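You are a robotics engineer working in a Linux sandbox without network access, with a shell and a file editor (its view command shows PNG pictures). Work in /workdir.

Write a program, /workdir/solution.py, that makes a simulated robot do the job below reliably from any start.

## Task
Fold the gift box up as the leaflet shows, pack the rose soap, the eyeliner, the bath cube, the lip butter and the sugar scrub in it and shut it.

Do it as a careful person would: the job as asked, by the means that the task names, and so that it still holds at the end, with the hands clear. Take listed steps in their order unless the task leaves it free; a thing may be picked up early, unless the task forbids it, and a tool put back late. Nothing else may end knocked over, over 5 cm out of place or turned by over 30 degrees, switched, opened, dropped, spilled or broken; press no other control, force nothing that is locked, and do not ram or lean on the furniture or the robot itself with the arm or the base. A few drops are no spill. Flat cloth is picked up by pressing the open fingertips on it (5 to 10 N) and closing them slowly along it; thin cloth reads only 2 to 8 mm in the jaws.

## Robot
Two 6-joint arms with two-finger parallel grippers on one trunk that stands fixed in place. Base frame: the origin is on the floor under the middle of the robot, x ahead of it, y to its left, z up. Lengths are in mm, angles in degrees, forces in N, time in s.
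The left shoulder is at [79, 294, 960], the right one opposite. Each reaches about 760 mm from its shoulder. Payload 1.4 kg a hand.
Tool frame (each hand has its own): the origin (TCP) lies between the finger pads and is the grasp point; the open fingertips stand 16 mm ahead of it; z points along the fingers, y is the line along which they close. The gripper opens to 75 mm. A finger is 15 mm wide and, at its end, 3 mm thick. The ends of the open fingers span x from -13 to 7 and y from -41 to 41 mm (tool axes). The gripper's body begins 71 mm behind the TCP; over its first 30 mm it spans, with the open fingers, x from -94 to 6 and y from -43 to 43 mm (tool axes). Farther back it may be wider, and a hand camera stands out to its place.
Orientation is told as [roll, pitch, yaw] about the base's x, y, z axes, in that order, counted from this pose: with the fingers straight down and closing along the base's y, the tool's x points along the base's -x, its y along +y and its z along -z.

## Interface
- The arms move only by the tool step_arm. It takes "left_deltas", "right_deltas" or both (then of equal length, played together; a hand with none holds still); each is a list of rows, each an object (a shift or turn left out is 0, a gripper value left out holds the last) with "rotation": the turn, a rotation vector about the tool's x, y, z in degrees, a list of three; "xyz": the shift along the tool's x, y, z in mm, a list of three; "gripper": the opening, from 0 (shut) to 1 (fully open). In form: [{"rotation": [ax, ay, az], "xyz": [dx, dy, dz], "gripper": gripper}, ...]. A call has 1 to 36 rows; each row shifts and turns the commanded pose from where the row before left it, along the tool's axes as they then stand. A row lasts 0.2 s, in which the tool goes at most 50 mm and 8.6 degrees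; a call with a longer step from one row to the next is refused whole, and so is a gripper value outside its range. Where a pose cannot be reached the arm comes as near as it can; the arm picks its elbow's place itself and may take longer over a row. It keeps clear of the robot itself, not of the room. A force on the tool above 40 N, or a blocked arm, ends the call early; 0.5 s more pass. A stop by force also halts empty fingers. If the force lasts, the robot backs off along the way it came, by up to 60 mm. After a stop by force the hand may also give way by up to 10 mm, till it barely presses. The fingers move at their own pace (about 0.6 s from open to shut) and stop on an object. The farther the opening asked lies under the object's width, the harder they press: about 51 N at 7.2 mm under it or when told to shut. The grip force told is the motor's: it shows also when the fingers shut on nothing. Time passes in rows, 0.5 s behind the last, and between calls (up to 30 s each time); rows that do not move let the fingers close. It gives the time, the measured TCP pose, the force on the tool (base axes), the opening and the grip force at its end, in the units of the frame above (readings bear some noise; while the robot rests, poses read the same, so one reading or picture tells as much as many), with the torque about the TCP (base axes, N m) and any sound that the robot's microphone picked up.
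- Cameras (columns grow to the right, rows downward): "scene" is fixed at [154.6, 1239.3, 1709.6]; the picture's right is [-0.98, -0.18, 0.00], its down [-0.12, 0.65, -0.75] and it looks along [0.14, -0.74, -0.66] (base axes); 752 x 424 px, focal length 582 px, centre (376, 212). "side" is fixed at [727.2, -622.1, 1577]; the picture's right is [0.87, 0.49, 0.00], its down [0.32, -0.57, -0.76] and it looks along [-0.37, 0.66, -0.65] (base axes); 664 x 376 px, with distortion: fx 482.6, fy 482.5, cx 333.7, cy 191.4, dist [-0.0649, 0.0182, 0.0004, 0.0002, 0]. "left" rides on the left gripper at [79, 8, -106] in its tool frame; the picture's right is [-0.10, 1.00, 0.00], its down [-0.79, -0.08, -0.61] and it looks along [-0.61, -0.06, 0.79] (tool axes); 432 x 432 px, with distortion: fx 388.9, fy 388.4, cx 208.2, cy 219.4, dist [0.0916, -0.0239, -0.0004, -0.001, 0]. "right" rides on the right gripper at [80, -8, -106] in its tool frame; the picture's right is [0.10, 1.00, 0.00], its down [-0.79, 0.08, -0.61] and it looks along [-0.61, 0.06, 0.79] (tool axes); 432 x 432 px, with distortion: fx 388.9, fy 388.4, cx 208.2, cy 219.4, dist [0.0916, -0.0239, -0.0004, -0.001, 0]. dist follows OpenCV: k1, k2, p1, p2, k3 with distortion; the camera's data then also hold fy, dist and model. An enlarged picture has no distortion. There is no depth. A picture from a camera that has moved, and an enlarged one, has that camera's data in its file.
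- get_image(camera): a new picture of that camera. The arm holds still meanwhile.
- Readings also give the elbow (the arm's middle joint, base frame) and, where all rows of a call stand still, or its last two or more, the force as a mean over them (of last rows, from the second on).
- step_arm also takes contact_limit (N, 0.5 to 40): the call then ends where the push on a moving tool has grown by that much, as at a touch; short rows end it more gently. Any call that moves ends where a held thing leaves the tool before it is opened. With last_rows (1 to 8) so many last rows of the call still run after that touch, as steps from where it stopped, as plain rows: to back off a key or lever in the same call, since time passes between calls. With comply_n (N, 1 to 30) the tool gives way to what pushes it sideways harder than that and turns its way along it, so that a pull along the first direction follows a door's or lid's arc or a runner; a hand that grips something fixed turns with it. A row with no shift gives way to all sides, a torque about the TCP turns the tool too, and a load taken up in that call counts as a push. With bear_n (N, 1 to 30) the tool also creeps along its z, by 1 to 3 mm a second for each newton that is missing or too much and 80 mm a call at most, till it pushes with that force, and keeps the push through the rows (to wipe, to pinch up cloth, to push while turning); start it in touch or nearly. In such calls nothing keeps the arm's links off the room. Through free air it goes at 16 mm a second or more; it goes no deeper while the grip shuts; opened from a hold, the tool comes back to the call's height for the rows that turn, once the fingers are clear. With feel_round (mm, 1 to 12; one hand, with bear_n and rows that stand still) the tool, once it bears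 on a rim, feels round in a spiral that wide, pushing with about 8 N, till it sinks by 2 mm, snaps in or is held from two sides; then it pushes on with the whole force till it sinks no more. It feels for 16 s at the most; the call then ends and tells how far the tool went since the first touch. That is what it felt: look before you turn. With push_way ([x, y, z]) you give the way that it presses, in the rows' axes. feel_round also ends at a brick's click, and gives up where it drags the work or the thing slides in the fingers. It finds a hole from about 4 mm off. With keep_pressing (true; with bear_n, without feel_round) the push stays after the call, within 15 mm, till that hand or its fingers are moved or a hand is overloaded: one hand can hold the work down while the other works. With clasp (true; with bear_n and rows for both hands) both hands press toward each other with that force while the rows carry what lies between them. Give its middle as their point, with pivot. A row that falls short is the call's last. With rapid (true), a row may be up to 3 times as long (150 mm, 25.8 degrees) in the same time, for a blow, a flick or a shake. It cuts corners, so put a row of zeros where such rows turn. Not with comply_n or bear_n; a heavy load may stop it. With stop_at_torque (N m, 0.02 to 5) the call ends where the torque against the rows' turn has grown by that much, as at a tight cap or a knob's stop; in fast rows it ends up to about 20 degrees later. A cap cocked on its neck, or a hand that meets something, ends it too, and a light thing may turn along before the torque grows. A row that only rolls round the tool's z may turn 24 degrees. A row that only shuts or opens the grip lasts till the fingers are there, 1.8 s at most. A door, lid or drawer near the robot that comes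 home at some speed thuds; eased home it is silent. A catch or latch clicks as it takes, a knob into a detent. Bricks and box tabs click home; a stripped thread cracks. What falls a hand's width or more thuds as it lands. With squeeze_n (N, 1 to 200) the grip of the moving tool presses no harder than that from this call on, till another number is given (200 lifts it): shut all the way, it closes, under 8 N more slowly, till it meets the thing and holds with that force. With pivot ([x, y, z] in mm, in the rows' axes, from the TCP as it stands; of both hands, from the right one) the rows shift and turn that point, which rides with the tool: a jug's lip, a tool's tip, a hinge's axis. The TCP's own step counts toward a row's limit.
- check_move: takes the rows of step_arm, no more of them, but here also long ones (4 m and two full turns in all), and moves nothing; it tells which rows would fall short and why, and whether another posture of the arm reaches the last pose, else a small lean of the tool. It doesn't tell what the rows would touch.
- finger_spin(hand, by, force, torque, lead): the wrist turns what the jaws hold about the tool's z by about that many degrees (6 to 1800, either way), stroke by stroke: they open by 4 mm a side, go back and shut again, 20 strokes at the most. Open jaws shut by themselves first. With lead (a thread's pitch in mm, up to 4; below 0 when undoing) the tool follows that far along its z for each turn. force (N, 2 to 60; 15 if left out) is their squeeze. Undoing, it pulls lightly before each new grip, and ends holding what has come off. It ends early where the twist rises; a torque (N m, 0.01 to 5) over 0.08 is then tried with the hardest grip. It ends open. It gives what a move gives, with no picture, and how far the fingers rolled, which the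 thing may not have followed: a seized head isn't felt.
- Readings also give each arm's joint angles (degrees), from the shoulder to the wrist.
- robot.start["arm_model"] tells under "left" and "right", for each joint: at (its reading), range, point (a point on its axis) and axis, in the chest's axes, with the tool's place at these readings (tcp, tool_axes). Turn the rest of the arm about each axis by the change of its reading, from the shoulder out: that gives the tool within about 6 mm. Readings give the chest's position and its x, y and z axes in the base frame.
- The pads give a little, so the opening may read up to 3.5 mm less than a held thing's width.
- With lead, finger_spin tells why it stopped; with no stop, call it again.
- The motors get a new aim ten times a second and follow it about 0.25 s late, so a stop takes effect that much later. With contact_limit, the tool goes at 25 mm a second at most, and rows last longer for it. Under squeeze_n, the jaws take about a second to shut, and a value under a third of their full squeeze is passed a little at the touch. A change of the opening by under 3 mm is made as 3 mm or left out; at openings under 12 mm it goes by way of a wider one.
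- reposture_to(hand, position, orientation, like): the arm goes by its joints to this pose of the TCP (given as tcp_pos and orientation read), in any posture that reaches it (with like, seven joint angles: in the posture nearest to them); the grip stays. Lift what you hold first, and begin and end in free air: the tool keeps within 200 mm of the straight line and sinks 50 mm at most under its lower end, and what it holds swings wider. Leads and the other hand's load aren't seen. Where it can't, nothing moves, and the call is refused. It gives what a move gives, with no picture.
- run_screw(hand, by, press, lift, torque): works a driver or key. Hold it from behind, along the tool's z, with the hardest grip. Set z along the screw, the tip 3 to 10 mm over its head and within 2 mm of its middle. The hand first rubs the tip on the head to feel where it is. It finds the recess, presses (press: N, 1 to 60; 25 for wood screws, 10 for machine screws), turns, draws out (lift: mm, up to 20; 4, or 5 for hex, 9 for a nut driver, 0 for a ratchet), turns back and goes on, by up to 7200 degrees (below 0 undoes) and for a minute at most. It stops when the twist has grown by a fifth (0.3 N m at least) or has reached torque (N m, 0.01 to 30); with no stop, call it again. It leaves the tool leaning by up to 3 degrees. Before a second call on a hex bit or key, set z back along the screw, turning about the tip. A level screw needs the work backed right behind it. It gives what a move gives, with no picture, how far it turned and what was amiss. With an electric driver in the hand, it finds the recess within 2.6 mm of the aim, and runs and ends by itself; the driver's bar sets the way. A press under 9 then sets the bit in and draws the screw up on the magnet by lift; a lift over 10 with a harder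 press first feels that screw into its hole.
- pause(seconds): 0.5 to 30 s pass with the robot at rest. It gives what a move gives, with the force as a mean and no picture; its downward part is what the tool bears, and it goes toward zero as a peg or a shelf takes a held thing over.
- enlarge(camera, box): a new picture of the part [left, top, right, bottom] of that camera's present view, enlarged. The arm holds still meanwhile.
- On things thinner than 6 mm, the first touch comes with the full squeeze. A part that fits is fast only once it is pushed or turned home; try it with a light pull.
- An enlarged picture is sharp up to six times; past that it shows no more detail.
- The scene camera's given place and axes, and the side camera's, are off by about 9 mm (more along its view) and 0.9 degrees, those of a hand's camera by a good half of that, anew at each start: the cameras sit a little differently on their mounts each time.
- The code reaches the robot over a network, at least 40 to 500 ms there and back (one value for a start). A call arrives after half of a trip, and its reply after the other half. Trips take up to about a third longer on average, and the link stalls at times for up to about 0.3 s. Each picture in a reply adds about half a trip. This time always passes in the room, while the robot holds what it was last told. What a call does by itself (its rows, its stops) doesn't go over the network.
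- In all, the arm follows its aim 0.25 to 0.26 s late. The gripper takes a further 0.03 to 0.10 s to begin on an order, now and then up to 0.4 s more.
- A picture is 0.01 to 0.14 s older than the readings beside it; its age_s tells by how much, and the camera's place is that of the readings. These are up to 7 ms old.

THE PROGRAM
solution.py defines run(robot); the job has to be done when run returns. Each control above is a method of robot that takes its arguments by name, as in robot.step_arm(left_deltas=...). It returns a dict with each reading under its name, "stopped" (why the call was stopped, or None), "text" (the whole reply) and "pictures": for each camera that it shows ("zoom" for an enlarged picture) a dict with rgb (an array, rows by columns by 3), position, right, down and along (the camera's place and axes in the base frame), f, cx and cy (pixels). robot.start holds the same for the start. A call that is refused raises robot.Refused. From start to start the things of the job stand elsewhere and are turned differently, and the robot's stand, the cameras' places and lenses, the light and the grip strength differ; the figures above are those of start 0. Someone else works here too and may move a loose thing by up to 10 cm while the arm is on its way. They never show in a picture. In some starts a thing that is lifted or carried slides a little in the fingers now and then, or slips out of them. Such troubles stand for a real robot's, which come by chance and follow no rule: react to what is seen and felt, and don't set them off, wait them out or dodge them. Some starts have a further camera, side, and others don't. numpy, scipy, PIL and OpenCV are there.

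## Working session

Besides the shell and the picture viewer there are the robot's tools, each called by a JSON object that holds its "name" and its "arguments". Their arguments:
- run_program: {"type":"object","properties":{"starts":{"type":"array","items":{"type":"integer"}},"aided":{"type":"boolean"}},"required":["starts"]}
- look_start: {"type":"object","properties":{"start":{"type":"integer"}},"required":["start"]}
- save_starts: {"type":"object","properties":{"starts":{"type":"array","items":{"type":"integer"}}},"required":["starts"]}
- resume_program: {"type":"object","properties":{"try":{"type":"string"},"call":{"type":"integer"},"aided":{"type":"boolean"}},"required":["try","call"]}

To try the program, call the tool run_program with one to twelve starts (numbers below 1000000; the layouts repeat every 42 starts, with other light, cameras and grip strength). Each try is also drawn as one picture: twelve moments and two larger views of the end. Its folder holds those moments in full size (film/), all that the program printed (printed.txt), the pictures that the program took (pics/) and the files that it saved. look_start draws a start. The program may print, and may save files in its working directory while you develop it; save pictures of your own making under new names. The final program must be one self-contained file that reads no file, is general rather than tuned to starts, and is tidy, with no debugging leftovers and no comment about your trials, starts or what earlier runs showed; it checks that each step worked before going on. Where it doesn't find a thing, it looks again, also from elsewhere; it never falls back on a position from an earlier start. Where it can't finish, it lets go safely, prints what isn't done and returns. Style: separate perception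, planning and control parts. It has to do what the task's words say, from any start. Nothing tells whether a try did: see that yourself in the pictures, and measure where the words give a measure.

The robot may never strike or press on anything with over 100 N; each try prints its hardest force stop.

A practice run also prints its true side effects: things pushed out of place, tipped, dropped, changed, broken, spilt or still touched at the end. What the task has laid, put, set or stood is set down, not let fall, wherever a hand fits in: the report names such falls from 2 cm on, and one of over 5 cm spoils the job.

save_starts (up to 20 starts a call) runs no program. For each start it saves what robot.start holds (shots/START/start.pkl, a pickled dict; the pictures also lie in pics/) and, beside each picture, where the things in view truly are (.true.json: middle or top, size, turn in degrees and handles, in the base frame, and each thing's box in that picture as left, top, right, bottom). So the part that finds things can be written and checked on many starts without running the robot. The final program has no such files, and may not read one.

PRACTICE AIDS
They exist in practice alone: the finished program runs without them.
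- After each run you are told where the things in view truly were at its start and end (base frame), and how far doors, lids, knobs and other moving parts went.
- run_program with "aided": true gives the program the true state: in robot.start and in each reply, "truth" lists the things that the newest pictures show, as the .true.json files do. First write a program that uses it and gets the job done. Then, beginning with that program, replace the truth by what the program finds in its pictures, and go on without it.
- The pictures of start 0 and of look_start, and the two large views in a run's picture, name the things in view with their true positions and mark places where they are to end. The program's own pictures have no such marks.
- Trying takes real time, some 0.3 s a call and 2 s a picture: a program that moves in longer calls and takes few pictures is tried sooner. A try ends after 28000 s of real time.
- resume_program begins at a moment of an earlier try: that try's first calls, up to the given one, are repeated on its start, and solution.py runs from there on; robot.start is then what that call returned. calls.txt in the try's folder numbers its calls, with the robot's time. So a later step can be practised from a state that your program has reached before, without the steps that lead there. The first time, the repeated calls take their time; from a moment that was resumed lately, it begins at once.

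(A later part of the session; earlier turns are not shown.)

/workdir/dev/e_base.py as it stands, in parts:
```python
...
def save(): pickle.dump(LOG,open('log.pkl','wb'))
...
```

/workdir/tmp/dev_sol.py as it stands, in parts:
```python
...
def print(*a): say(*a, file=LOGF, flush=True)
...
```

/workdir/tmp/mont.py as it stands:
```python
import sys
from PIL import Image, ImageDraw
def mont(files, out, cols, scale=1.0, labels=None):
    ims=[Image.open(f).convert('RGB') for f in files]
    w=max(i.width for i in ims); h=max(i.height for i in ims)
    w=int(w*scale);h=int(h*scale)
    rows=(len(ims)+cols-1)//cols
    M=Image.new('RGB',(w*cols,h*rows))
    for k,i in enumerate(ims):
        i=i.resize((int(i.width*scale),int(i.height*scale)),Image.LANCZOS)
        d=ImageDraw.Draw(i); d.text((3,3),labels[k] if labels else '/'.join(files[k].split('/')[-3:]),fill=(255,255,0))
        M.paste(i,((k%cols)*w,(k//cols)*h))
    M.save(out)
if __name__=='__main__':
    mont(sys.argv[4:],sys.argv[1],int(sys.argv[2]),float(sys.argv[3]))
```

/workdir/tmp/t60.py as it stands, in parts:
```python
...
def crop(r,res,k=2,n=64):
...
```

View /workdir/runs/065_start717/film.png

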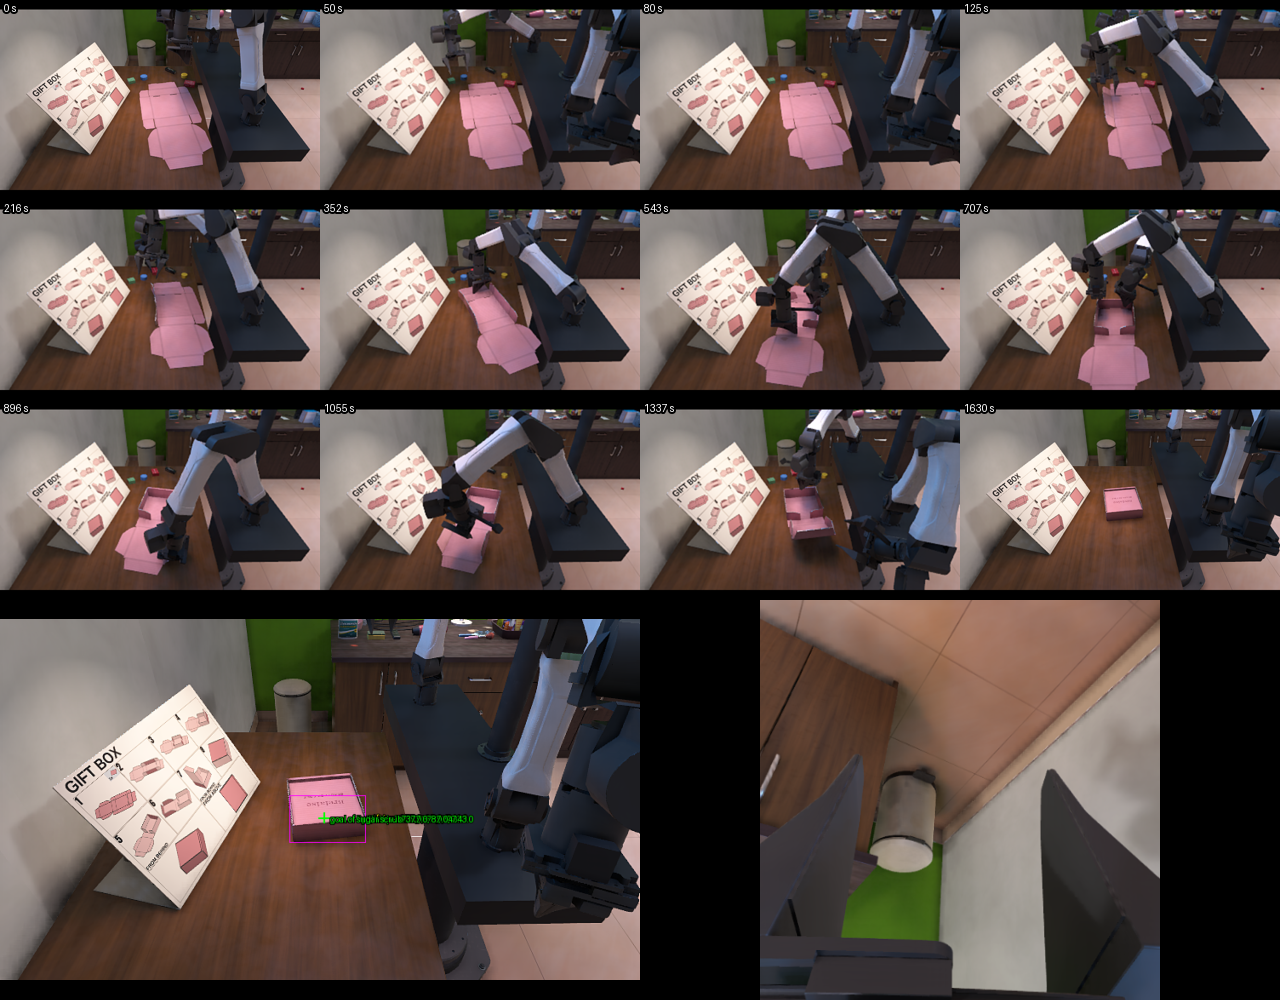

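View /workdir/runs/065_start722/film.png

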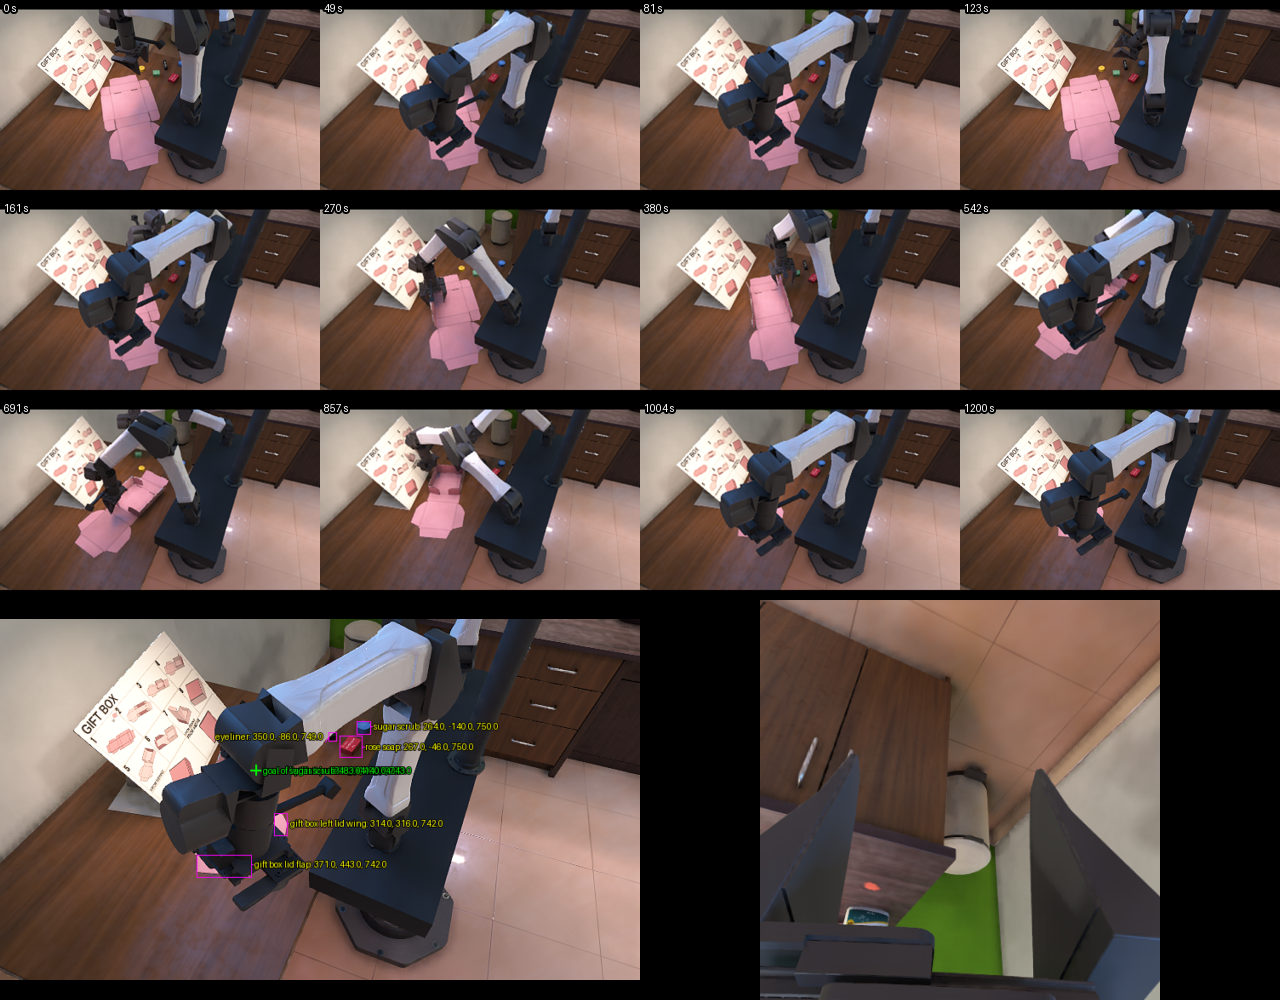

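View /workdir/tmp/e_shut.png

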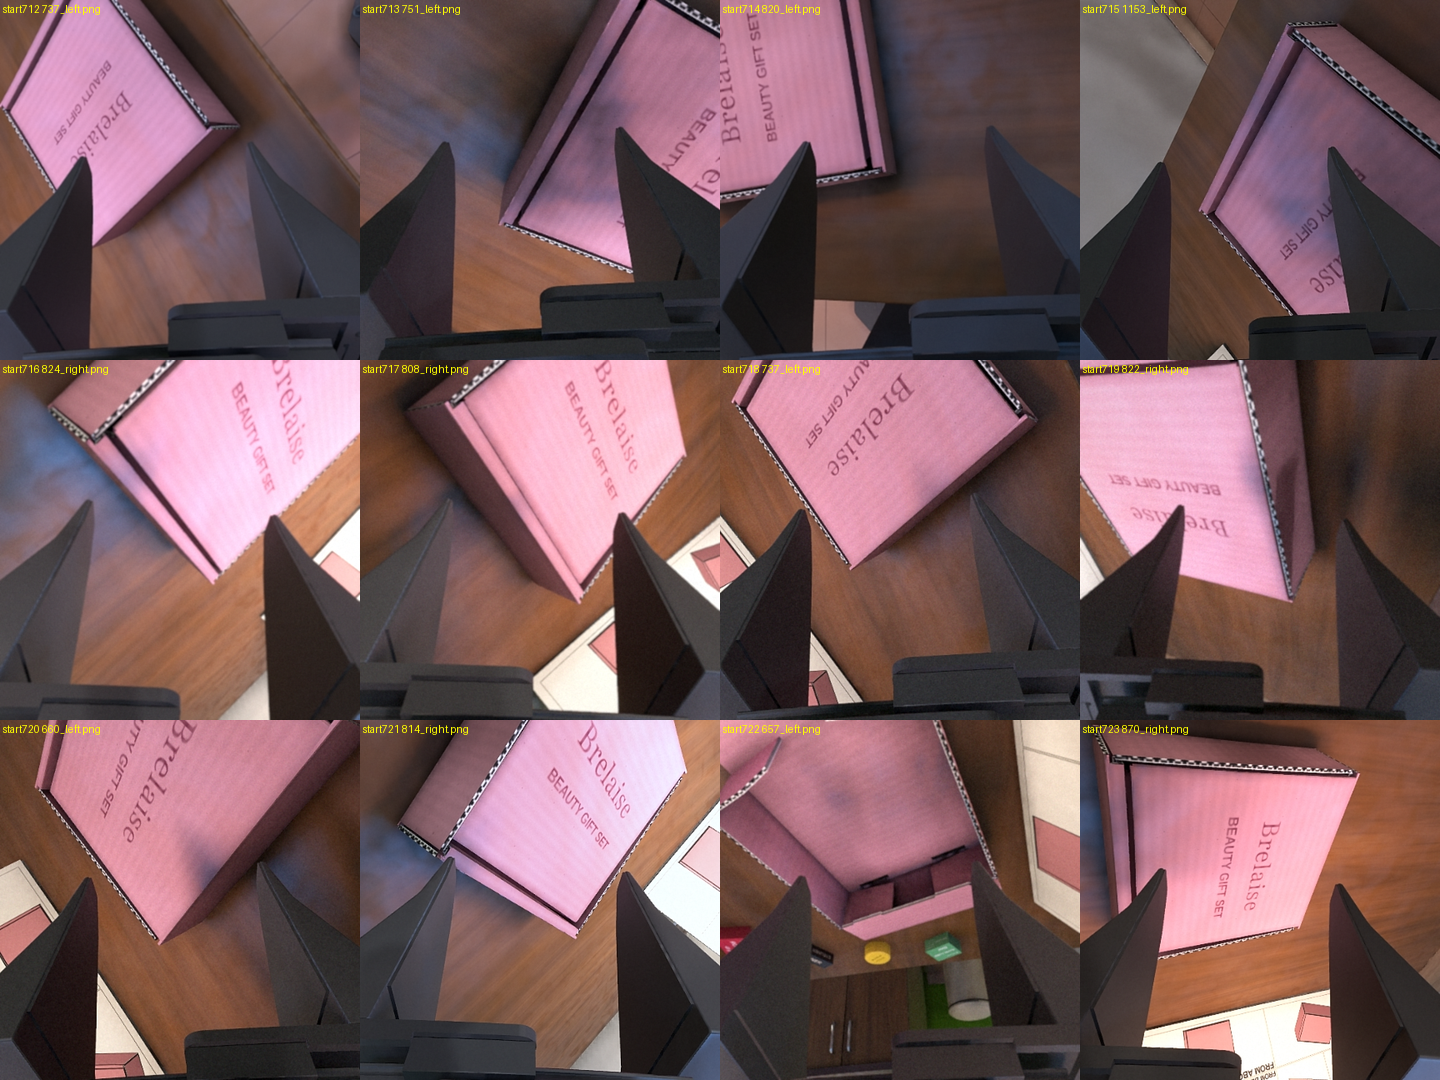

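```bash
cd /workdir && python3 - <<'E'
from PIL import Image
import glob
a=Image.open('runs/065_start717/pics/806_zoom.png').convert('RGB')
f=sorted(glob.glob('runs/065_start717/film/*'))[-1]; b=Image.open(f).convert('RGB'); print(f,b.size,a.size)
w,h=b.size
b=b.crop((int(w*.4),int(h*.36),int(w*.64),int(h*.68))).resize((720,540),Image.LANCZOS)
M=Image.new('RGB',(a.width+720,max(a.height,540))); M.paste(a,(0,0)); M.paste(b,(a.width,0)); M.save('tmp/v717.png')
E
```

```text
runs/065_start717/film/11_1630s.png (640, 400) (752, 424)
```

View /workdir/tmp/v717.png

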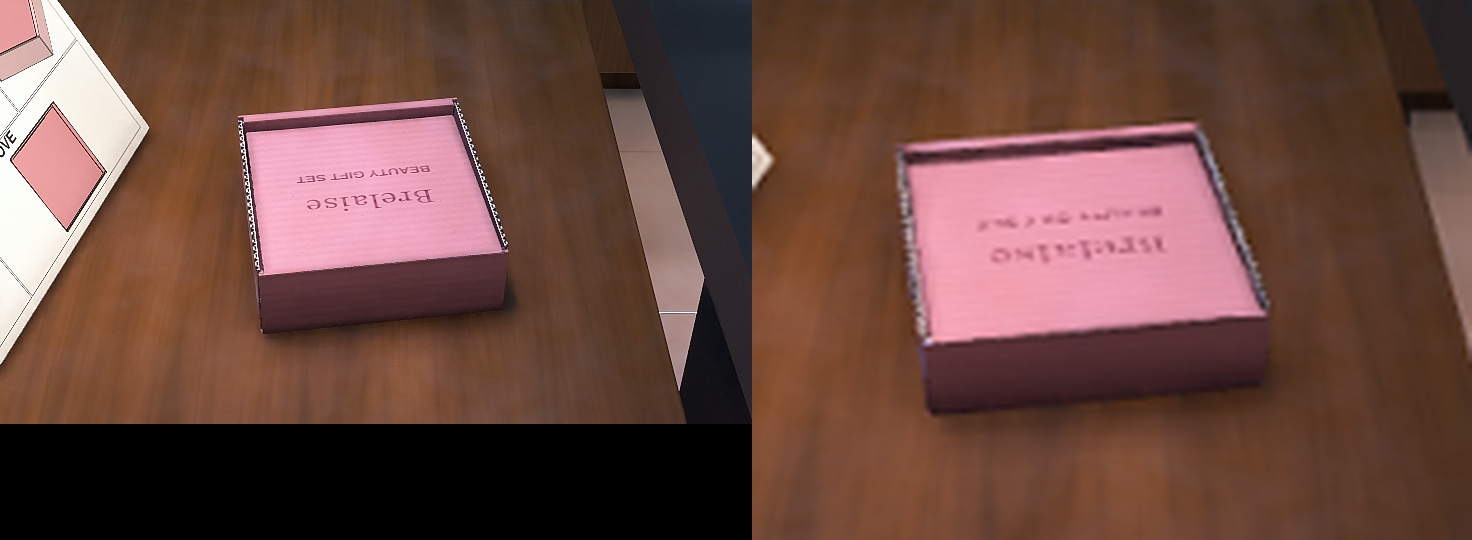

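```bash
cd /workdir; ls runs/065_start722/pics | grep png | sort -n | tail -90 | tr '\n' ' '; echo; awk '$2>760' runs/065_start722/calls.txt | head -130 | awk '{printf "%s %s %s; ", $1,$2,substr($4,1,3)}'
```

```text
272_left.png 279_zoom.png 281_left.png 285_right.png 299_right.png 305_zoom.png 307_right.png 323_zoom.png 325_right.png 340_zoom.png 342_right.png 360_zoom.png 362_right.png 365_right.png 375_right.png 377_right.png 392_right.png 394_right.png 409_right.png 415_zoom.png 418_right.png 434_zoom.png 436_right.png 440_left.png 450_zoom.png 452_left.png 454_left.png 465_zoom.png 468_right.png 490_left.png 516_zoom.png 518_left.png 520_right.png 522_left.png 524_right.png 528_zoom.png 530_left.png 532_left.png 534_left.png 536_left.png 539_zoom.png 541_left.png 543_left.png 546_right.png 548_right.png 553_zoom.png 555_left.png 557_left.png 559_left.png 561_left.png 565_zoom.png 567_left.png 569_right.png 571_right.png 573_left.png 576_zoom.png 578_left.png 580_left.png 582_left.png 584_left.png 589_zoom.png 591_left.png 594_left.png 596_left.png 598_left.png 601_zoom.png 603_left.png 605_left.png 607_left.png 609_left.png 612_zoom.png 614_left.png 616_left.png 618_left.png 620_left.png 626_zoom.png 628_left.png 630_left.png 632_left.png 634_left.png 637_zoom.png 639_left.png 641_left.png 643_left.png 645_left.png 648_zoom.png 651_left.png 653_left.png 655_left.png 657_left.png 
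389 761.2 ste; 390 761.3 enl; 391 764.3 ste; 392 764.4 get; 393 768.6 ste; 394 771.0 ste; 395 771.2 get; 396 772.5 ste; 397 773.4 ste; 398 774.2 ste; 399 775.0 ste; 400 776.5 ste; 401 777.5 ste; 402 781.0 ste; 403 783.6 pau; 404 786.6 ste; 405 786.8 enl; 406 789.2 ste; 407 789.3 get; 408 791.3 ste; 409 791.5 get; 410 792.8 ste; 411 793.7 ste; 412 794.5 ste; 413 795.4 ste; 414 796.3 ste; 415 797.7 ste; 416 798.8 ste; 417 802.0 ste; 418 804.6 pau; 419 807.9 ste; 420 808.0 enl; 421 813.1 ste; 422 813.2 get; 423 819.1 ste; 424 820.3 ste; 425 821.8 ste; 426 823.0 ste; 427 824.8 ste; 428 825.9 ste; 429 827.3 ste; 430 828.8 ste; 431 830.2 ste; 432 831.6 ste; 433 833.1 ste; 434 834.5 ste; 435 836.0 ste; 436 837.4 ste; 437 838.8 ste; 438 840.3 ste; 439 841.7 ste; 440 843.1 ste; 441 844.6 ste; 442 846.5 ste; 443 848.5 ste; 444 848.7 get; 445 852.5 ste; 446 853.5 ste; 447 854.4 ste; 448 855.8 ste; 449 856.6 ste; 450 858.3 ste; 451 859.7 ste; 452 861.1 ste; 453 862.6 ste; 454 864.0 ste; 455 865.6 ste; 456 867.1 ste; 457 868.5 ste; 458 869.9 ste; 459 871.4 ste; 460 872.8 ste; 461 874.2 ste; 462 875.7 ste; 463 877.1 ste; 464 878.6 ste; 465 880.0 ste; 466 882.1 ste; 467 886.2 ste; 468 888.2 ste; 469 888.4 enl; 470 891.6 ste; 471 891.8 get; 472 894.8 ste; 473 895.0 get; 474 897.2 ste; 475 897.3 get; 476 900.1 ste; 477 900.2 get; 478 903.2 ste; 479 908.1 ste; 480 908.2 enl; 481 914.0 ste; 482 914.1 get; 483 916.7 ste; 484 916.8 get; 485 919.2 ste; 486 919.3 get; 487 924.8 ste; 488 924.9 get; 489 929.3 ste; 490 930.4 ste; 491 930.5 enl; 492 934.9 ste; 493 935.1 get; 494 942.7 ste; 495 942.8 get; 496 953.7 ste; 497 953.8 get; 498 964.1 ste; 499 964.2 get; 500 973.2 ste; 501 977.3 ste; 502 978.3 ste; 503 979.4 ste; 504 979.5 enl; 505 984.9 ste; 506 985.0 get; 507 990.7 ste; 508 990.8 get; 509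 995.1 ste; 510 995.2 get; 511 999.5 ste; 512 999.7 get; 513 1003.2 ste; 514 1004.3 ste; 515 1004.4 enl; 516 1007.9 ste; 517 1008.0 get; 518 1014.1 ste; 
```

```bash
cd /workdir && cat src/i_pairs.py; cat src/g_paths.py
```

```text
# ======================================================================================
# Planning: folding with two hands
# ======================================================================================

@dataclass(frozen=True, eq=False)
class Move:
    """What one hand does: it comes from `hover` to the first of its steps; `work` names the panels it may touch.

    `boxes` holds the box's state at each step. The hand stays a while after `peak` steps, so that the crease sets.
    """
    side: str
    hover: Step
    steps: list
    work: tuple
    cost: float
    boxes: list = None
    peak: int = None

    def key_steps(self):
        return self.steps[:-1:max(len(self.steps) // 8, 1)] + [self.steps[-1], self.hover]

    def room(self, world):
        if not self.boxes:
            return world.room(self.side, self.key_steps(), self.work)
        room = replace(world, box=self.boxes[0]).room(self.side, [self.hover, self.steps[0]], self.work)
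        for i in range(len(self.steps) - 1, 0, -4):
            if room > 0:
                room = min(room, replace(world, box=self.boxes[i]).room(self.side, [self.steps[i]], self.work))
        return room


def feasible(world, moves, count):
    """The cheapest moves that an arm can make, with their cost and spheres."""
    found = []
    for move in sorted(moves, key=lambda move: move.cost):
        room = move.room(world)
        if room > 0:
            found.append((move.cost + 0.5 * max(12 - room, 0), move, world.spheres(move.side, move.key_steps())))
            if len(found) == count:
                break
    return found


def plan_one(world, moves):
    """The best of some moves while the other arm stays where it is."""
    plans = [Plan(cost + 0.03 * world.effort(move.side, world.posture(move.side, move.hover)), (move,))
             for cost, move, _ in feasible(world, moves, 10)]
    return min(plans, key=lambda plan: plan.cost, default=Plan())


def plan_pair(world, holds, moves):
    """The best pair of a hold for one hand and a move for the other."""
    best, pairs = Plan(), []
    for side in SIGN:
        if found := feasible(world.alone(side), [move for move in moves if move.side == side], 30):
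            partners = feasible(world.alone(OTHER[side]), [hold for hold in holds if hold.side != side], 200)
            pairs += itertools.product(partners, found)
    pairs.sort(key=lambda pair: pair[0][0] + pair[1][0])
    for (hold_cost, hold, holding), (move_cost, move, moving) in pairs:
        if hold_cost + move_cost >= best.cost:
            break
        room = min((between_arms(moving, centres) - RADII).min() for centres in holding[:-1])
        cost = hold_cost + move_cost + 0.5 * max(20 - room, 0)
        if room > 0 and cost < best.cost:
            best = Plan(cost, (hold, move))
    return best


def holds_on(box, side, spots, force):
    """Ways to press panels that lie on the table down with the shut fingers; a spot is panel, u, v and cost."""
    holds = []
    for (name, u, v, cost), yaw, lean in itertools.product(spots, range(0, 360, 30), (0, 15, -15, 28, -28)):
        step = fingertip_at(box.at(u, v, CARD), hand_axes(heading(yaw), 0, lean), -UP, force)
        hover = step.pressing(NO_FORCE).shifted(UP * HOVER)
        holds.append(Move(side, hover, [step], (name, "front", "top"), cost + 0.5 * abs(lean)))
    return holds


def ear_pushes(box, side, ear, peak):
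    """Ways to push an ear round with the shut fingers.

    At first the fingertips lead and push low and far out, or else the side wall would tip in and jam the ear on the
    card below. That matters less once the wall's other ear props it.
    """
    signs = np.sign(PANELS[ear].hinge)
    propped = any(box[name] > 50 for name in NAMES[1:] if PANELS[name].parent == PANELS[ear].parent)
    angles = np.linspace(box[ear] - 24, peak, int((peak - box[ear]) / 12) + 4)
    bent = [box.bent({ear: angle}) for angle in angles]
    touches = [(b.on(ear, *signs * [81.5 + 12, 83.2 + np.interp(b[ear], (45, 90), (47, 44))], -CARD / 2),
                b.rotations[INDEX[ear], :, 2]) for b in bent]
    touches = [(flat(point, max(point[2], TABLE_Z + 11)), toward) for point, toward in touches]
    outward, inward = signs[0] * box.axes[:, 0], -signs[1] * box.axes[:, 1]
    moves = []
    for yaw, lean, slant in itertools.product(range(-120, 121, 20), (0, 12, -12, 24), (0, 8, 16, -10)):
        upright = hand_axes(turn(UP * yaw) @ cross(inward, UP), 0, lean)
        slanted = [turn(cross(UP, outward) * slant * np.clip((100 - angle) / 70, 0, 1)) @ upright for angle in angles]
        early = max(finger_lead(axes, unit(flat(toward)), 38) for axes, (_, toward) in zip(slanted[1:5], touches[1:]))
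        leads = [max(finger_lead(axes, toward, 38), 0) for axes, (_, toward) in zip(slanted, touches)]
        if max(leads) < 26:
            steps = [fingertip_at(point - toward * lead, axes, toward, 0.01 * max(angle, 0))
                     for (point, toward), lead, axes, angle in zip(touches, leads, slanted, angles)]
            cost = 0.2 * abs(lean) + 0.1 * abs(slant) + 0.4 * max(leads[5:], default=0) + max(early + 2, 0)
            cost += 0 if propped else max(abs(yaw + 24 * signs.prod()) - 17, 0) * np.interp(early, (-10, -2), (0, 1.5))
            moves.append(Move(side, steps[0].shifted(UP * 60), steps, (ear,), cost))
    return moves


def plan_ear(world, ear):
    """One hand holds the blank down while the other pushes an ear in."""
    box, sign = world.box, np.sign(PANELS[ear].hinge[0])
    if "front" in ear:
        holds = holds_on(box, "left", [("base", -30 * sign, 40, 0), ("back", 0, 125, 0), ("lid", 0, 170, 3)], 22)
        holds += holds_on(box, "right", [("inner", -55 * sign, -175, 10), ("inner", -20 * sign, -185, 10)], 22)
    else:
        name, v = ("front", -120) if box["front"] < 20 else ("base", -45)
        holds = holds_on(box, "right", [(name, u, v, 0) for u in (0, -45, 45)], 22)
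    return plan_pair(world, holds, [move for side in SIGN for move in ear_pushes(box, side, ear, 150)])


# Angles of the front wall, its top and the inner wall; how far out the finger bears; tilt and opening of the hand.
ROLL = ((50, 3, 20, 24, 42, 0), (70, 3, 20, 27, 30, 0), (86, 4, 22, 29, 15, 0), (89, 13, 38, 30, 10, 26),
        (87, 28, 42, 33, 8, 46), (85, 36, 56, 36, 5, 52), (85, 38, 75, 37, 0, 52), (86, 42, 92, 38, 0, 46),
        (88, 46, 106, 39, 0, 36), (89, 52, 116, 41, 0, 24), (90, 58, 120, 43, 0, 13))
CREASE = 120.0  # the moment at which a long crease yields, in N mm


def front_rolls(box, side):
    """Ways to raise the front wall and roll the inner wall over the ears.

    The shut fingers lift the flap and carry it up. Then the jaws open: the inner finger wipes the inner wall over and
    down, starting near its root so that the wall's top bends first, and the outer one comes down behind the wall.
    An inner wall that is bent already wouldn't carry the flap up: then the jaws come open and the outer finger helps.
    """
    outward = -box.axes[:, 1]
    straight = box["top"] + box["inner"] < 45
    _, reach, height = box.local(box.on("inner", 0, -197.4 if straight else -168, -CARD / 2))
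    if straight:
        reach, low = min(reach, -176), np.clip(height / 2 - 2, 4, 28)
        lead = (reach - 10, low, 45), (reach + 8, low, 45), (-168, 28, 48)
    else:
        low = max(height + 6, 38)
        lead = (reach - 40, low, 45), (reach, low, 45), (-81, 72, 45), (-57, 74, 45), (-47, 63, 22)
    keys = [(box.at(0, v, up), NO_FORCE, tilt, 0 if straight else 46) for v, up, tilt in lead]
    for front, top, inner, radius, tilt, opening in ROLL if straight else ROLL[7:]:
        bent = box.bent({"front": front, "top": top, "inner": inner})
        slope = front + top + inner
        wipe = np.clip(abs(slope - 180) / 60, 0, 0.5)
        force = np.array([0, -wipe, 1]) * CREASE / (radius + 7) if opening else UP * CREASE / (radius + 60)
        keys.append((bent.on("inner", 0, -146.3 - radius, -CARD / 2 - 2.5 * max(sind(slope - tilt), 0)),
                     bent.rotations[INDEX["inner"]] @ force, tilt, opening))
    moves = []
    for u, lean, flip in itertools.product((-50, -42, -56), (22, 30, 14), (1, -1)):
        steps = []
        for point, force, tilt, opening in keys:
            contact = np.array([7 * np.sign(lean), -flip * opening / 2, 0])
            pose = Pose.placing(contact, point + u * box.axes[:, 0], hand_axes(outward, -tilt, lean, flip))
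            steps.append(Step(pose, opening, force, contact))
        moves.append(Move(side, steps[0].shifted(UP * 45), steps + [replace(steps[-1], opening=0)], FRONT_WALL,
                          0.3 * abs(u + 50) + 0.8 * abs(lean - 22)))
    return moves


def ridge_presses(box, side, spots=(72, 64)):
    """Ways to press the rolled wall's top down with the shut fingers; as a rule at its far end."""
    presses = []
    for u, yaw, lean, tilt in itertools.product(spots, range(0, 360, 15), (0, 12, -12, 24, -24), (0, 12, -12)):
        step = Step(Pose(box.at(u, -80, 60), box.axes @ hand_axes(heading(yaw), tilt, lean)), 0)
        presses.append(Move(side, step.shifted(UP * 40), [step], FRONT_WALL + ("right side",),
                            0.4 * abs(lean) + 0.4 * abs(tilt) + 20 * abs(sind(yaw))))
    return presses


def plan_roll(world):
    """The left hand holds the floor down while the right one rolls the front wall, and then presses that wall home."""
    box = world.box
    world, rolled = (replace(world, box=box.bent(dict(zip(FRONT_WALL, angles))))
                     for angles in ((0, 0, 20), ROLL[-1][:3]))
    rolls, presses = [], ridge_presses(box, "left")
    for _, roll, _ in feasible(world.alone("right"), front_rolls(box, "right"), 4):
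        pinch = roll.steps[-2]
        press = plan_one(rolled.with_arm("right", world.posture("right", pinch), pinch.opening), presses)
        if press.moves:
            rolls.append(replace(roll, cost=roll.cost + press.cost))
    spots = [("base", u, v, 0.1 * (v - 30) + 0.2 * (u + 45)) for u in (0, -25, -45) for v in (30, 48)]
    return plan_pair(world, holds_on(box, "left", spots, 26), rolls)


# ======================================================================================
# Planning: free space
# ======================================================================================

NO_FORCE = np.zeros(3)
JOINT_COST = np.array([1.0, 1.0, 0.9, 0.6, 0.5, 0.3])
PARKED = np.array([-65.0, -5.0, 100.0, 70.0, 90.0, 0.0])


@dataclass(frozen=True, eq=False)
class Step:
    """A point on a hand's way: its true pose, its opening, and the force that a point of it presses with."""
    pose: Pose
    opening: float
    force: np.ndarray = field(default_factory=NO_FORCE.copy)
    contact: np.ndarray = field(default_factory=NO_FORCE.copy)

    def shifted(self, shift):
        return replace(self, pose=self.pose.shifted(shift))

    def pressing(self, force):
        return replace(self, force=force)

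    def toward(self, other, share):
        pairs = (self.opening, other.opening), (self.force, other.force), (self.contact, other.contact)
        return Step(self.pose.toward(other.pose, share), *[(1 - share) * a + share * b for a, b in pairs])

    def line(self, other, count):
        return [self.toward(other, (i + 1) / count) for i in range(count)]


@dataclass(frozen=True, eq=False)
class Plan:
    """Moves, one after the other or side by side, and what they cost; none if the work can't be done."""
    cost: float = np.inf
    moves: tuple = ()


def finger_lead(axes, toward, depth):
    """How far the shut fingers, at a depth behind their end, stand ahead of that end in a direction."""
    way = toward @ axes
    return depth * (0.84 * max(-way[0], 0) + 0.16 * abs(way[1]) - way[2])


def fingertip_at(point, axes, toward, force=0.0):
    """The step at which the shut fingers, pushing toward a direction, touch a point."""
    contact = np.clip(30 * toward @ axes, [-7, -2.5, 0], [7, 2.5, 0])
    return Step(Pose.placing(contact, point, axes), 0.0, force * toward, contact)


def between_arms(centres, others):
    """Distance of spheres' centres to the spheres of the other arm, beyond a margin."""
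    return (spatial.distance.cdist(centres.reshape(-1, 3), others) - RADII).min(1).reshape(centres.shape[:-1]) - 22


@dataclass(frozen=True, eq=False)
class World:
    """What the arms have to keep clear of."""
    box: Box
    leaflet: np.ndarray
    gifts: list
    models: dict
    postures: dict
    openings: dict
    doubts: dict
    table: Table = None

    def with_arm(self, side, posture, opening):
        return replace(self, postures={**self.postures, side: posture}, openings={**self.openings, side: opening})

    def alone(self, side):
        return self.with_arm(OTHER[side], None, 0)

    def without(self, *gifts):
        return replace(self, gifts=[gift for gift in self.gifts if gift not in gifts])

    def beyond_things(self, point):
        return min(self.box.distances(point[None]).min(), beyond_leaflet(point, self.leaflet) - 20,
                   *[gift.distance(point) for gift in self.gifts])

    def rooms(self, side, postures, opening, work=None):
        """The room between an arm and each panel or other thing, beyond the margins: things x postures.

        `work` names the panels that the fingers of a working hand may touch; they may touch the table, too.
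        """
        postures, free = np.atleast_2d(postures), work is None
        centres = self.models[side].spheres(postures, opening)
        radii = RADII + self.doubts[side]
        panels = np.full((len(NAMES), *centres.shape[:2]), 100.0)
        low = centres[..., 2] - radii < self.box.corners()[:, 2].max() + 60
        touched = np.outer(np.isin(NAMES, work or ()), np.broadcast_to(FINGERS, low.shape)[low])
        panels[:, low] = np.where(touched, 100, self.box.distances(centres[low]))
        room = [*panels - (10 if free else 2),
                centres[..., 2] - TABLE_Z - (28 if free else np.where(FINGERS, -np.inf, 5)),
                beyond_leaflet(centres, self.leaflet) - 20,
                np.where(UPPER_ARM, np.inf, beyond_trunk(centres) - 5)]
        room += [gift.distance(centres) - (10 if free else 3) for gift in self.gifts]
        if self.postures[OTHER[side]] is not None:
            other = self.models[OTHER[side]].spheres(self.postures[OTHER[side]], self.openings[OTHER[side]])
            room.append(between_arms(centres, other))
        own = np.linalg.norm(centres[:, HAND, None] - centres[:, None, UPPER_ARM], axis=-1)
        own -= RADII[HAND, None] + RADII[UPPER_ARM]
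        return np.vstack([(room - radii).min(2), own.min((1, 2)) - 15, 2 * (joint_room(postures) - 3)])

    def clearance(self, side, postures, opening, work=None):
        return self.rooms(side, postures, opening, work).min(0)

    def room(self, side, steps, work=None):
        """The least room on a hand's way; negative if it can't be gone, or if it bears down where the table may end."""
        model, openings, postures = self.models[side], [step.opening for step in steps], []
        for step in steps:
            postures.append(model.posture(step.pose))
            if joint_room(postures[-1]) < 3:
                return 2 * (joint_room(postures[-1]) - 3)
        aims = np.array([posture + model.give(posture, step.force, step.contact)
                         for posture, step in zip(postures, steps)])
        trunk = beyond_trunk(arm_spheres(side, aims, openings)[:, ~UPPER_ARM]) - RADII[~UPPER_ARM]
        table = [32 - self.table.beyond(step.pose.at(step.contact)) for step in steps if step.force[2] < -8]
        things = self.clearance(side, postures, openings, work)
        return min(things.min(), trunk.min() - 10, 2 * joint_room(aims).min() - 2, *table)

    def spheres(self, side, steps):
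        model = self.models[side]
        return model.spheres(np.array([model.posture(step.pose) for step in steps]), [step.opening for step in steps])

    def swept(self, moves):
        return [centres for move in moves for centres in self.spheres(move.side, move.key_steps())]

    def effort(self, side, posture):
        """How far an arm has to turn its joints to get to a posture."""
        return np.abs((posture - self.postures[side]) * JOINT_COST).max()

    def posture(self, side, step):
        return self.models[side].posture(step.pose)

    def stiffness(self, side, step):
        return self.models[side].stiffness(self.posture(side, step))

    def route(self, side, goal, opening):
        """Postures that lead an arm to a goal through free space, or None.

        Near its ends the way may be as close to a thing as they are.
        """
        start, random = self.postures[side], np.random.default_rng(0)
        ends = np.array([start, goal])
        tight = np.minimum(self.rooms(side, ends, opening) - 1, 0)[:, None]

        def free_part(a, b):
            way = np.linspace(a, b, int(np.abs((b - a) * JOINT_COST).max() / 2) + 2)[1:]
            allowed = np.minimum((tight + 0.5 * np.abs((way[:, None] - ends) * JOINT_COST).max(-1)).min(2), 0)
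            blocked = np.flatnonzero((self.rooms(side, way, opening) < allowed).any(0))
            return (way[max(blocked[0] - 2, 0)] if blocked[0] > 1 else None, False) if len(blocked) else (b, True)

        def extend(tree, target):
            branch = min(tree, key=lambda path: np.linalg.norm((path[-1] - target) * JOINT_COST))
            end, whole = free_part(branch[-1], target)
            if end is not None:
                tree.append(branch + [end])
            return end is not None, whole

        trees = [[start]], [[goal]]
        path = [start, goal] if free_part(start, goal)[1] else None
        for attempt in range(400):
            if path:
                break
            grown, met = trees[attempt % 2], trees[1 - attempt % 2]
            target = grown[0][0] + random.normal([0, -12, -6, 8, 0, 0], 6 + attempt / 6)
            if extend(grown, np.clip(target, JOINT_LOW + 4, JOINT_HIGH - 4))[0] and extend(met, grown[-1][-1])[1]:
                path = trees[0][-1] + trees[1][-1][-2::-1]
        while path and (skips := [i for i in range(1, len(path) - 1) if free_part(path[i - 1], path[i + 1])[1]]):
            del path[skips[0]]
        return path and path[1:]


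def lookouts(world, side, targets, distances, random, count=40):
    """Free postures from which a hand's camera sees one of some points, from within a range of distances."""
    postures = []
    for _ in range(15 * count):
        axes = turn([*random.uniform(-45, 45, 2), 0]) @ hand_axes(heading(random.uniform(0, 360)))
        sight = axes @ LENS_ALONG[side]
        if sight[2] < -0.55:
            eye = targets[random.integers(len(targets))] - sight * random.uniform(*distances)
            postures.append(world.models[side].posture(Pose.placing(LENS[side], eye, axes)))
    postures = np.array(postures)[joint_room(np.array(postures)) > 8]
    return postures[world.clearance(side, postures, JAWS) > 8][:count] if len(postures) else postures


def search_points(first, random):
    """Points all over the table within the arms' reach, the nearest first: a coarse net of them, then a fine one."""
    nets = [grid((450, -60, TABLE_Z + 10), (250, 300, 0), (step, 1.2 * step, 1)) + flat(random.uniform(-20, 20, 2))
            for step in (125, 50)]
    return [point for net in nets for point in sorted(net, key=lambda point: np.linalg.norm(point - first))]
```

```bash
cd /workdir && P=runs/065_start722/pics; python3 tmp/mont.py tmp/v722.png 4 0.8 $P/418_right.png $P/436_right.png $P/440_left.png $P/452_left.png $P/454_left.png $P/468_right.png $P/490_left.png $P/518_left.png $P/520_right.png $P/522_left.png $P/524_right.png $P/530_left.png; cat tmp/lib.py; cat dev2/harness.py
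```

```text
import glob,pickle,sys
for f in sorted(glob.glob('/workdir/src/[a-y]_*.py')): exec(compile(open(f).read(),f,'exec'))
from PIL import Image
np.set_printoptions(precision=1,suppress=True,linewidth=200)
def start(s): return pickle.load(open(f'/workdir/shots/{s}/start.pkl','rb'))
def truth(s):
    import json
    T={}
    for f in glob.glob(f'/workdir/shots/{s}/pics/*.true.json'):
        for t in json.load(open(f))['things']: T[t['name']]=t
    return T
def montage(ims,cols,out='/workdir/tmp/m.png'):
    h=max(i.shape[0] for i in ims);w=max(i.shape[1] for i in ims);M=np.zeros((h*((len(ims)+cols-1)//cols),w*cols,3),np.uint8)
    for k,i in enumerate(ims): M[k//cols*h:k//cols*h+i.shape[0],k%cols*w:k%cols*w+i.shape[1]]=i
    Image.fromarray(M).save(out)


# ---------------- dev harness ----------------
import pickle, time, traceback, sys
np.set_printoptions(precision=1, suppress=True, linewidth=200)
LOGF = open('log.txt', 'w'); say = print
def print(*a): say(*a, file=LOGF, flush=True)
DEV = dict(calls=0, views=[], marks={}, log=[], truth={})
def tname(n): return n.replace('gift box ','').replace(' wall','').replace('wall ','').replace('lid wing','wing').replace('lid flap','tuck')
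def short(n): return ''.join(w[0] for w in n.split()) if ' ' in n else n[:3]
_call0 = Hands._call
def _call(self, tool, **a):
    if self.reading['time'] > 3200: raise RuntimeError('dev time limit')
    r = _call0(self, tool, **a); DEV['calls'] += 1
    for t in r.get('truth') or []: DEV['truth'][tname(t['name'])] = dict(t, call=DEV['calls'])
    DEV['log'].append(dict(call=DEV['calls'], tool=tool, r={k: v for k, v in self.reading.items() if k not in ('pictures', 'arm_model')}))
    if r.get('stopped') or 'out of reach' in r.get('text', ''): print('  STOP', DEV['calls'], str(r['stopped'])[:90], [x[:150] for x in r['text'].split('\n') if 'reach' in x])
    snd = [x for x in r.get('text', '').split('\n') if any(w in x.lower() for w in ('sound', 'click', 'thud', 'heard'))]
    if snd: print('  SOUND', DEV['calls'], snd)
    return r
Hands._call = _call
def tangles(): return {n: t['now'] for n, t in DEV['truth'].items() if 'now' in t}
def tplace():
    g = DEV['truth'].get('gift box'); return np.array([*g['centre'][:2], g['yaw']]) if g else np.zeros(3)
def tstr():
    g = DEV['truth'].get('gift box')
    if not g: return ''
    return '%d,%d,%d%s ' % (*tplace(), ' T%d' % g['tilt'] if g['tilt'] else '') + ' '.join('%s=%.0f%s' % (short(n), a, '' if DEV['truth'][n]['call'] == DEV['calls'] else '?') for n, a in sorted(tangles().items()) if abs(a) > 1.5 and (DEV['truth'][n]['call'] == DEV['calls'] or VERBOSE > 1))
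def show(job, side, tag=''):
    h = job.hands; P = h.pose(side); p = job.box.local(P.point); y = P.axes[:, 1]
    print(' ', tag, '#%d t%.0f' % (DEV['calls'], h.reading['time']), side[0], p, 'tilt%.1f' % np.degrees(np.arcsin(y[2] * np.sign(y @ (P.point - job.box.centre)))), 'F', np.round(h.reading[side + '_wrist_force']).astype(int), 'w%.1f/%.0f g%.0f' % (h.width(side), h.jaws[side], h.reading[side + '_grip_force']), '|', tstr())
VERBOSE = 1
JOB = []
_follow0 = Hands.follow
def _follow(self, ways, **k):
    r = _follow0(self, ways, **k)
    if JOB and VERBOSE > 0 and max(map(len, ways.values())) > 2:
        for side in ways: show(JOB[0], side, sys._getframe(1).f_code.co_name[:6])
    return r
Hands.follow = _follow
_play0 = Hands._play
def _play(self, ways, **k):
    r = _play0(self, ways, **k)
    if not r and 'body' in self.reading['text']:
        for side, w in ways.items():
            d = np.array([beyond_trunk(arm_spheres(side, a, o))[~UPPER_ARM] - RADII[~UPPER_ARM] for a, o in w]); i = d.min(0).argmin()
            print('   trunk', d.min(1), 'sphere', (SPHERE_CENTRE[~UPPER_ARM][i] - ZERO_HAND.point) @ ZERO_HAND.axes, SPHERE_LINK[~UPPER_ARM][i], 'aim', w[-1][0])
    return r
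Hands._play = _play
_view0 = Hands._view
def _view(self, name, picture):
    v = _view0(self, name, picture); v.call = DEV['calls']; v.meta = {k: x for k, x in picture.items() if k != 'rgb'}; v.jpg = cv2.imencode('.png', picture['rgb'])[1]
    return v
Hands._view = _view
_update0 = Belief.update
def _update(self, view, *a, **k):
    rec = dict(call=view.call, name=view.name, meta=view.meta, png=view.jpg, postures=view.postures, openings=view.openings, mean=self.mean.copy(), cov=self.covariance.copy(), args=(a, k), group=DEV.get('group'), truth=copy.deepcopy(DEV['truth']))
    DEV['views'].append(rec); s = _update0(self, view, *a, **k); rec['after'] = self.mean.copy(); rec['share'] = s
    if VERBOSE > 0:
        T = tangles(); d = ' '.join('%s%+.0f' % (short(n), self.box[n] - T[n]) for n in T if n in INDEX and DEV['truth'][n]['call'] == DEV['calls'] and abs(self.box[n] - T[n]) > 4)
        print('  look #%d %s %.2f' % (view.call, view.name, s), self.box.place - tplace(), d)
    return s
Belief.update = _update
def mark(job, tag, quiet=False):
    h = job.hands
    DEV['marks'][DEV['calls']] = pickle.dumps(dict(tag=tag, mean=job.belief.mean, cov=job.belief.covariance, aims=h.aims, trims=h.trims, jaws=h.jaws, truth=DEV['truth'],
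        reading={k: v for k, v in h.reading.items() if k not in ('pictures', 'arm_model', 'truth')}, start=DEV['start'],
        gifts=[dict(vars(g)) for g in job.gifts], table=job.table and job.table.reaches, job={k: v for k, v in vars(job).items() if k not in ('belief', 'hands', 'gifts', 'table') and not callable(v)}))
    if quiet: return print('  mark', DEV['calls'])
    print('MARK', tag, DEV['calls'], 't%.0f' % h.reading['time'], 'wall%.0f cpu%.0f' % (time.time() - T0, time.process_time()), tstr())
T0 = time.time()
class _Start:
    def __init__(s, robot, start): s.robot, s.start, s.Refused = robot, start, robot.Refused
    def __getattr__(s, k): return getattr(s.robot, k)
def begin(robot, cls):
    if RESUME is None:
        st = robot.start
        DEV['start'] = {**{k: v for k, v in st.items() if k not in ('pictures', 'arm_model', 'truth')}, 'pictures': {n: {**p, 'rgb': p['rgb'].shape} for n, p in st['pictures'].items()}}
        for t in st.get('truth') or []: DEV['truth'][tname(t['name'])] = dict(t, call=0)
        return cls(robot)
    R = pickle.loads(RESUME[1]); DEV['calls'] = RESUME[0]; DEV['start'] = R['start']; DEV['truth'] = R['truth']
    job = cls(_Start(robot, {**R['start'], 'pictures': {n: {**p, 'rgb': np.zeros(p['rgb'], np.uint8)} for n, p in R['start']['pictures'].items()}}))
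    h = job.hands; h.reading.update(R['reading']); h.reading.update(robot.start); h.aims, h.trims, h.jaws = R['aims'], R['trims'], R['jaws']
    job.belief.mean, job.belief.covariance = R['mean'], R['cov']; vars(job).update(R['job'])
    job.table = Table.__new__(Table); job.table.reaches = R['table']
    for g, d in zip(job.gifts, R['gifts']): vars(g).update(d)
    return job
def true_gifts(job):
    for g in job.gifts:
        t = DEV['truth'].get(g.name)
        if t: g.place = np.array([*t['centre'][:2], t['yaw']]) + np.r_[(job.box.place - tplace())[:2], 0]; g.level = t['foot_top_z'][0]
def true_angles(job, spread=2):
    for n, a in tangles().items():
        if n in INDEX and abs(job.box[n] - a) > 1.5 and DEV['truth'][n]['call'] == DEV['calls']: job.belief.expect_angle(n, a, spread)
def dump():
    pickle.dump({k: DEV[k] for k in ('views', 'marks', 'log')}, open('dev.pkl', 'wb'))
def wrap_run(body, cls):
    def run(robot):
        try: JOB.append(begin(robot, cls)); body(JOB[0])
        except Exception: print(traceback.format_exc()); say(traceback.format_exc()[-300:])
        finally: dump()
    return run
def snap(job, name, tag, box=None):
    h = job.hands; r = h._call('enlarge', camera=name, box=box) if box else h._call('get_image', camera=name)
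    DEV['snaps'] = DEV.get('snaps', 0) + 1
    cv2.imwrite('s%03d_%s.png' % (DEV['snaps'], tag), r['pictures']['zoom' if box else name]['rgb'][..., ::-1])
```

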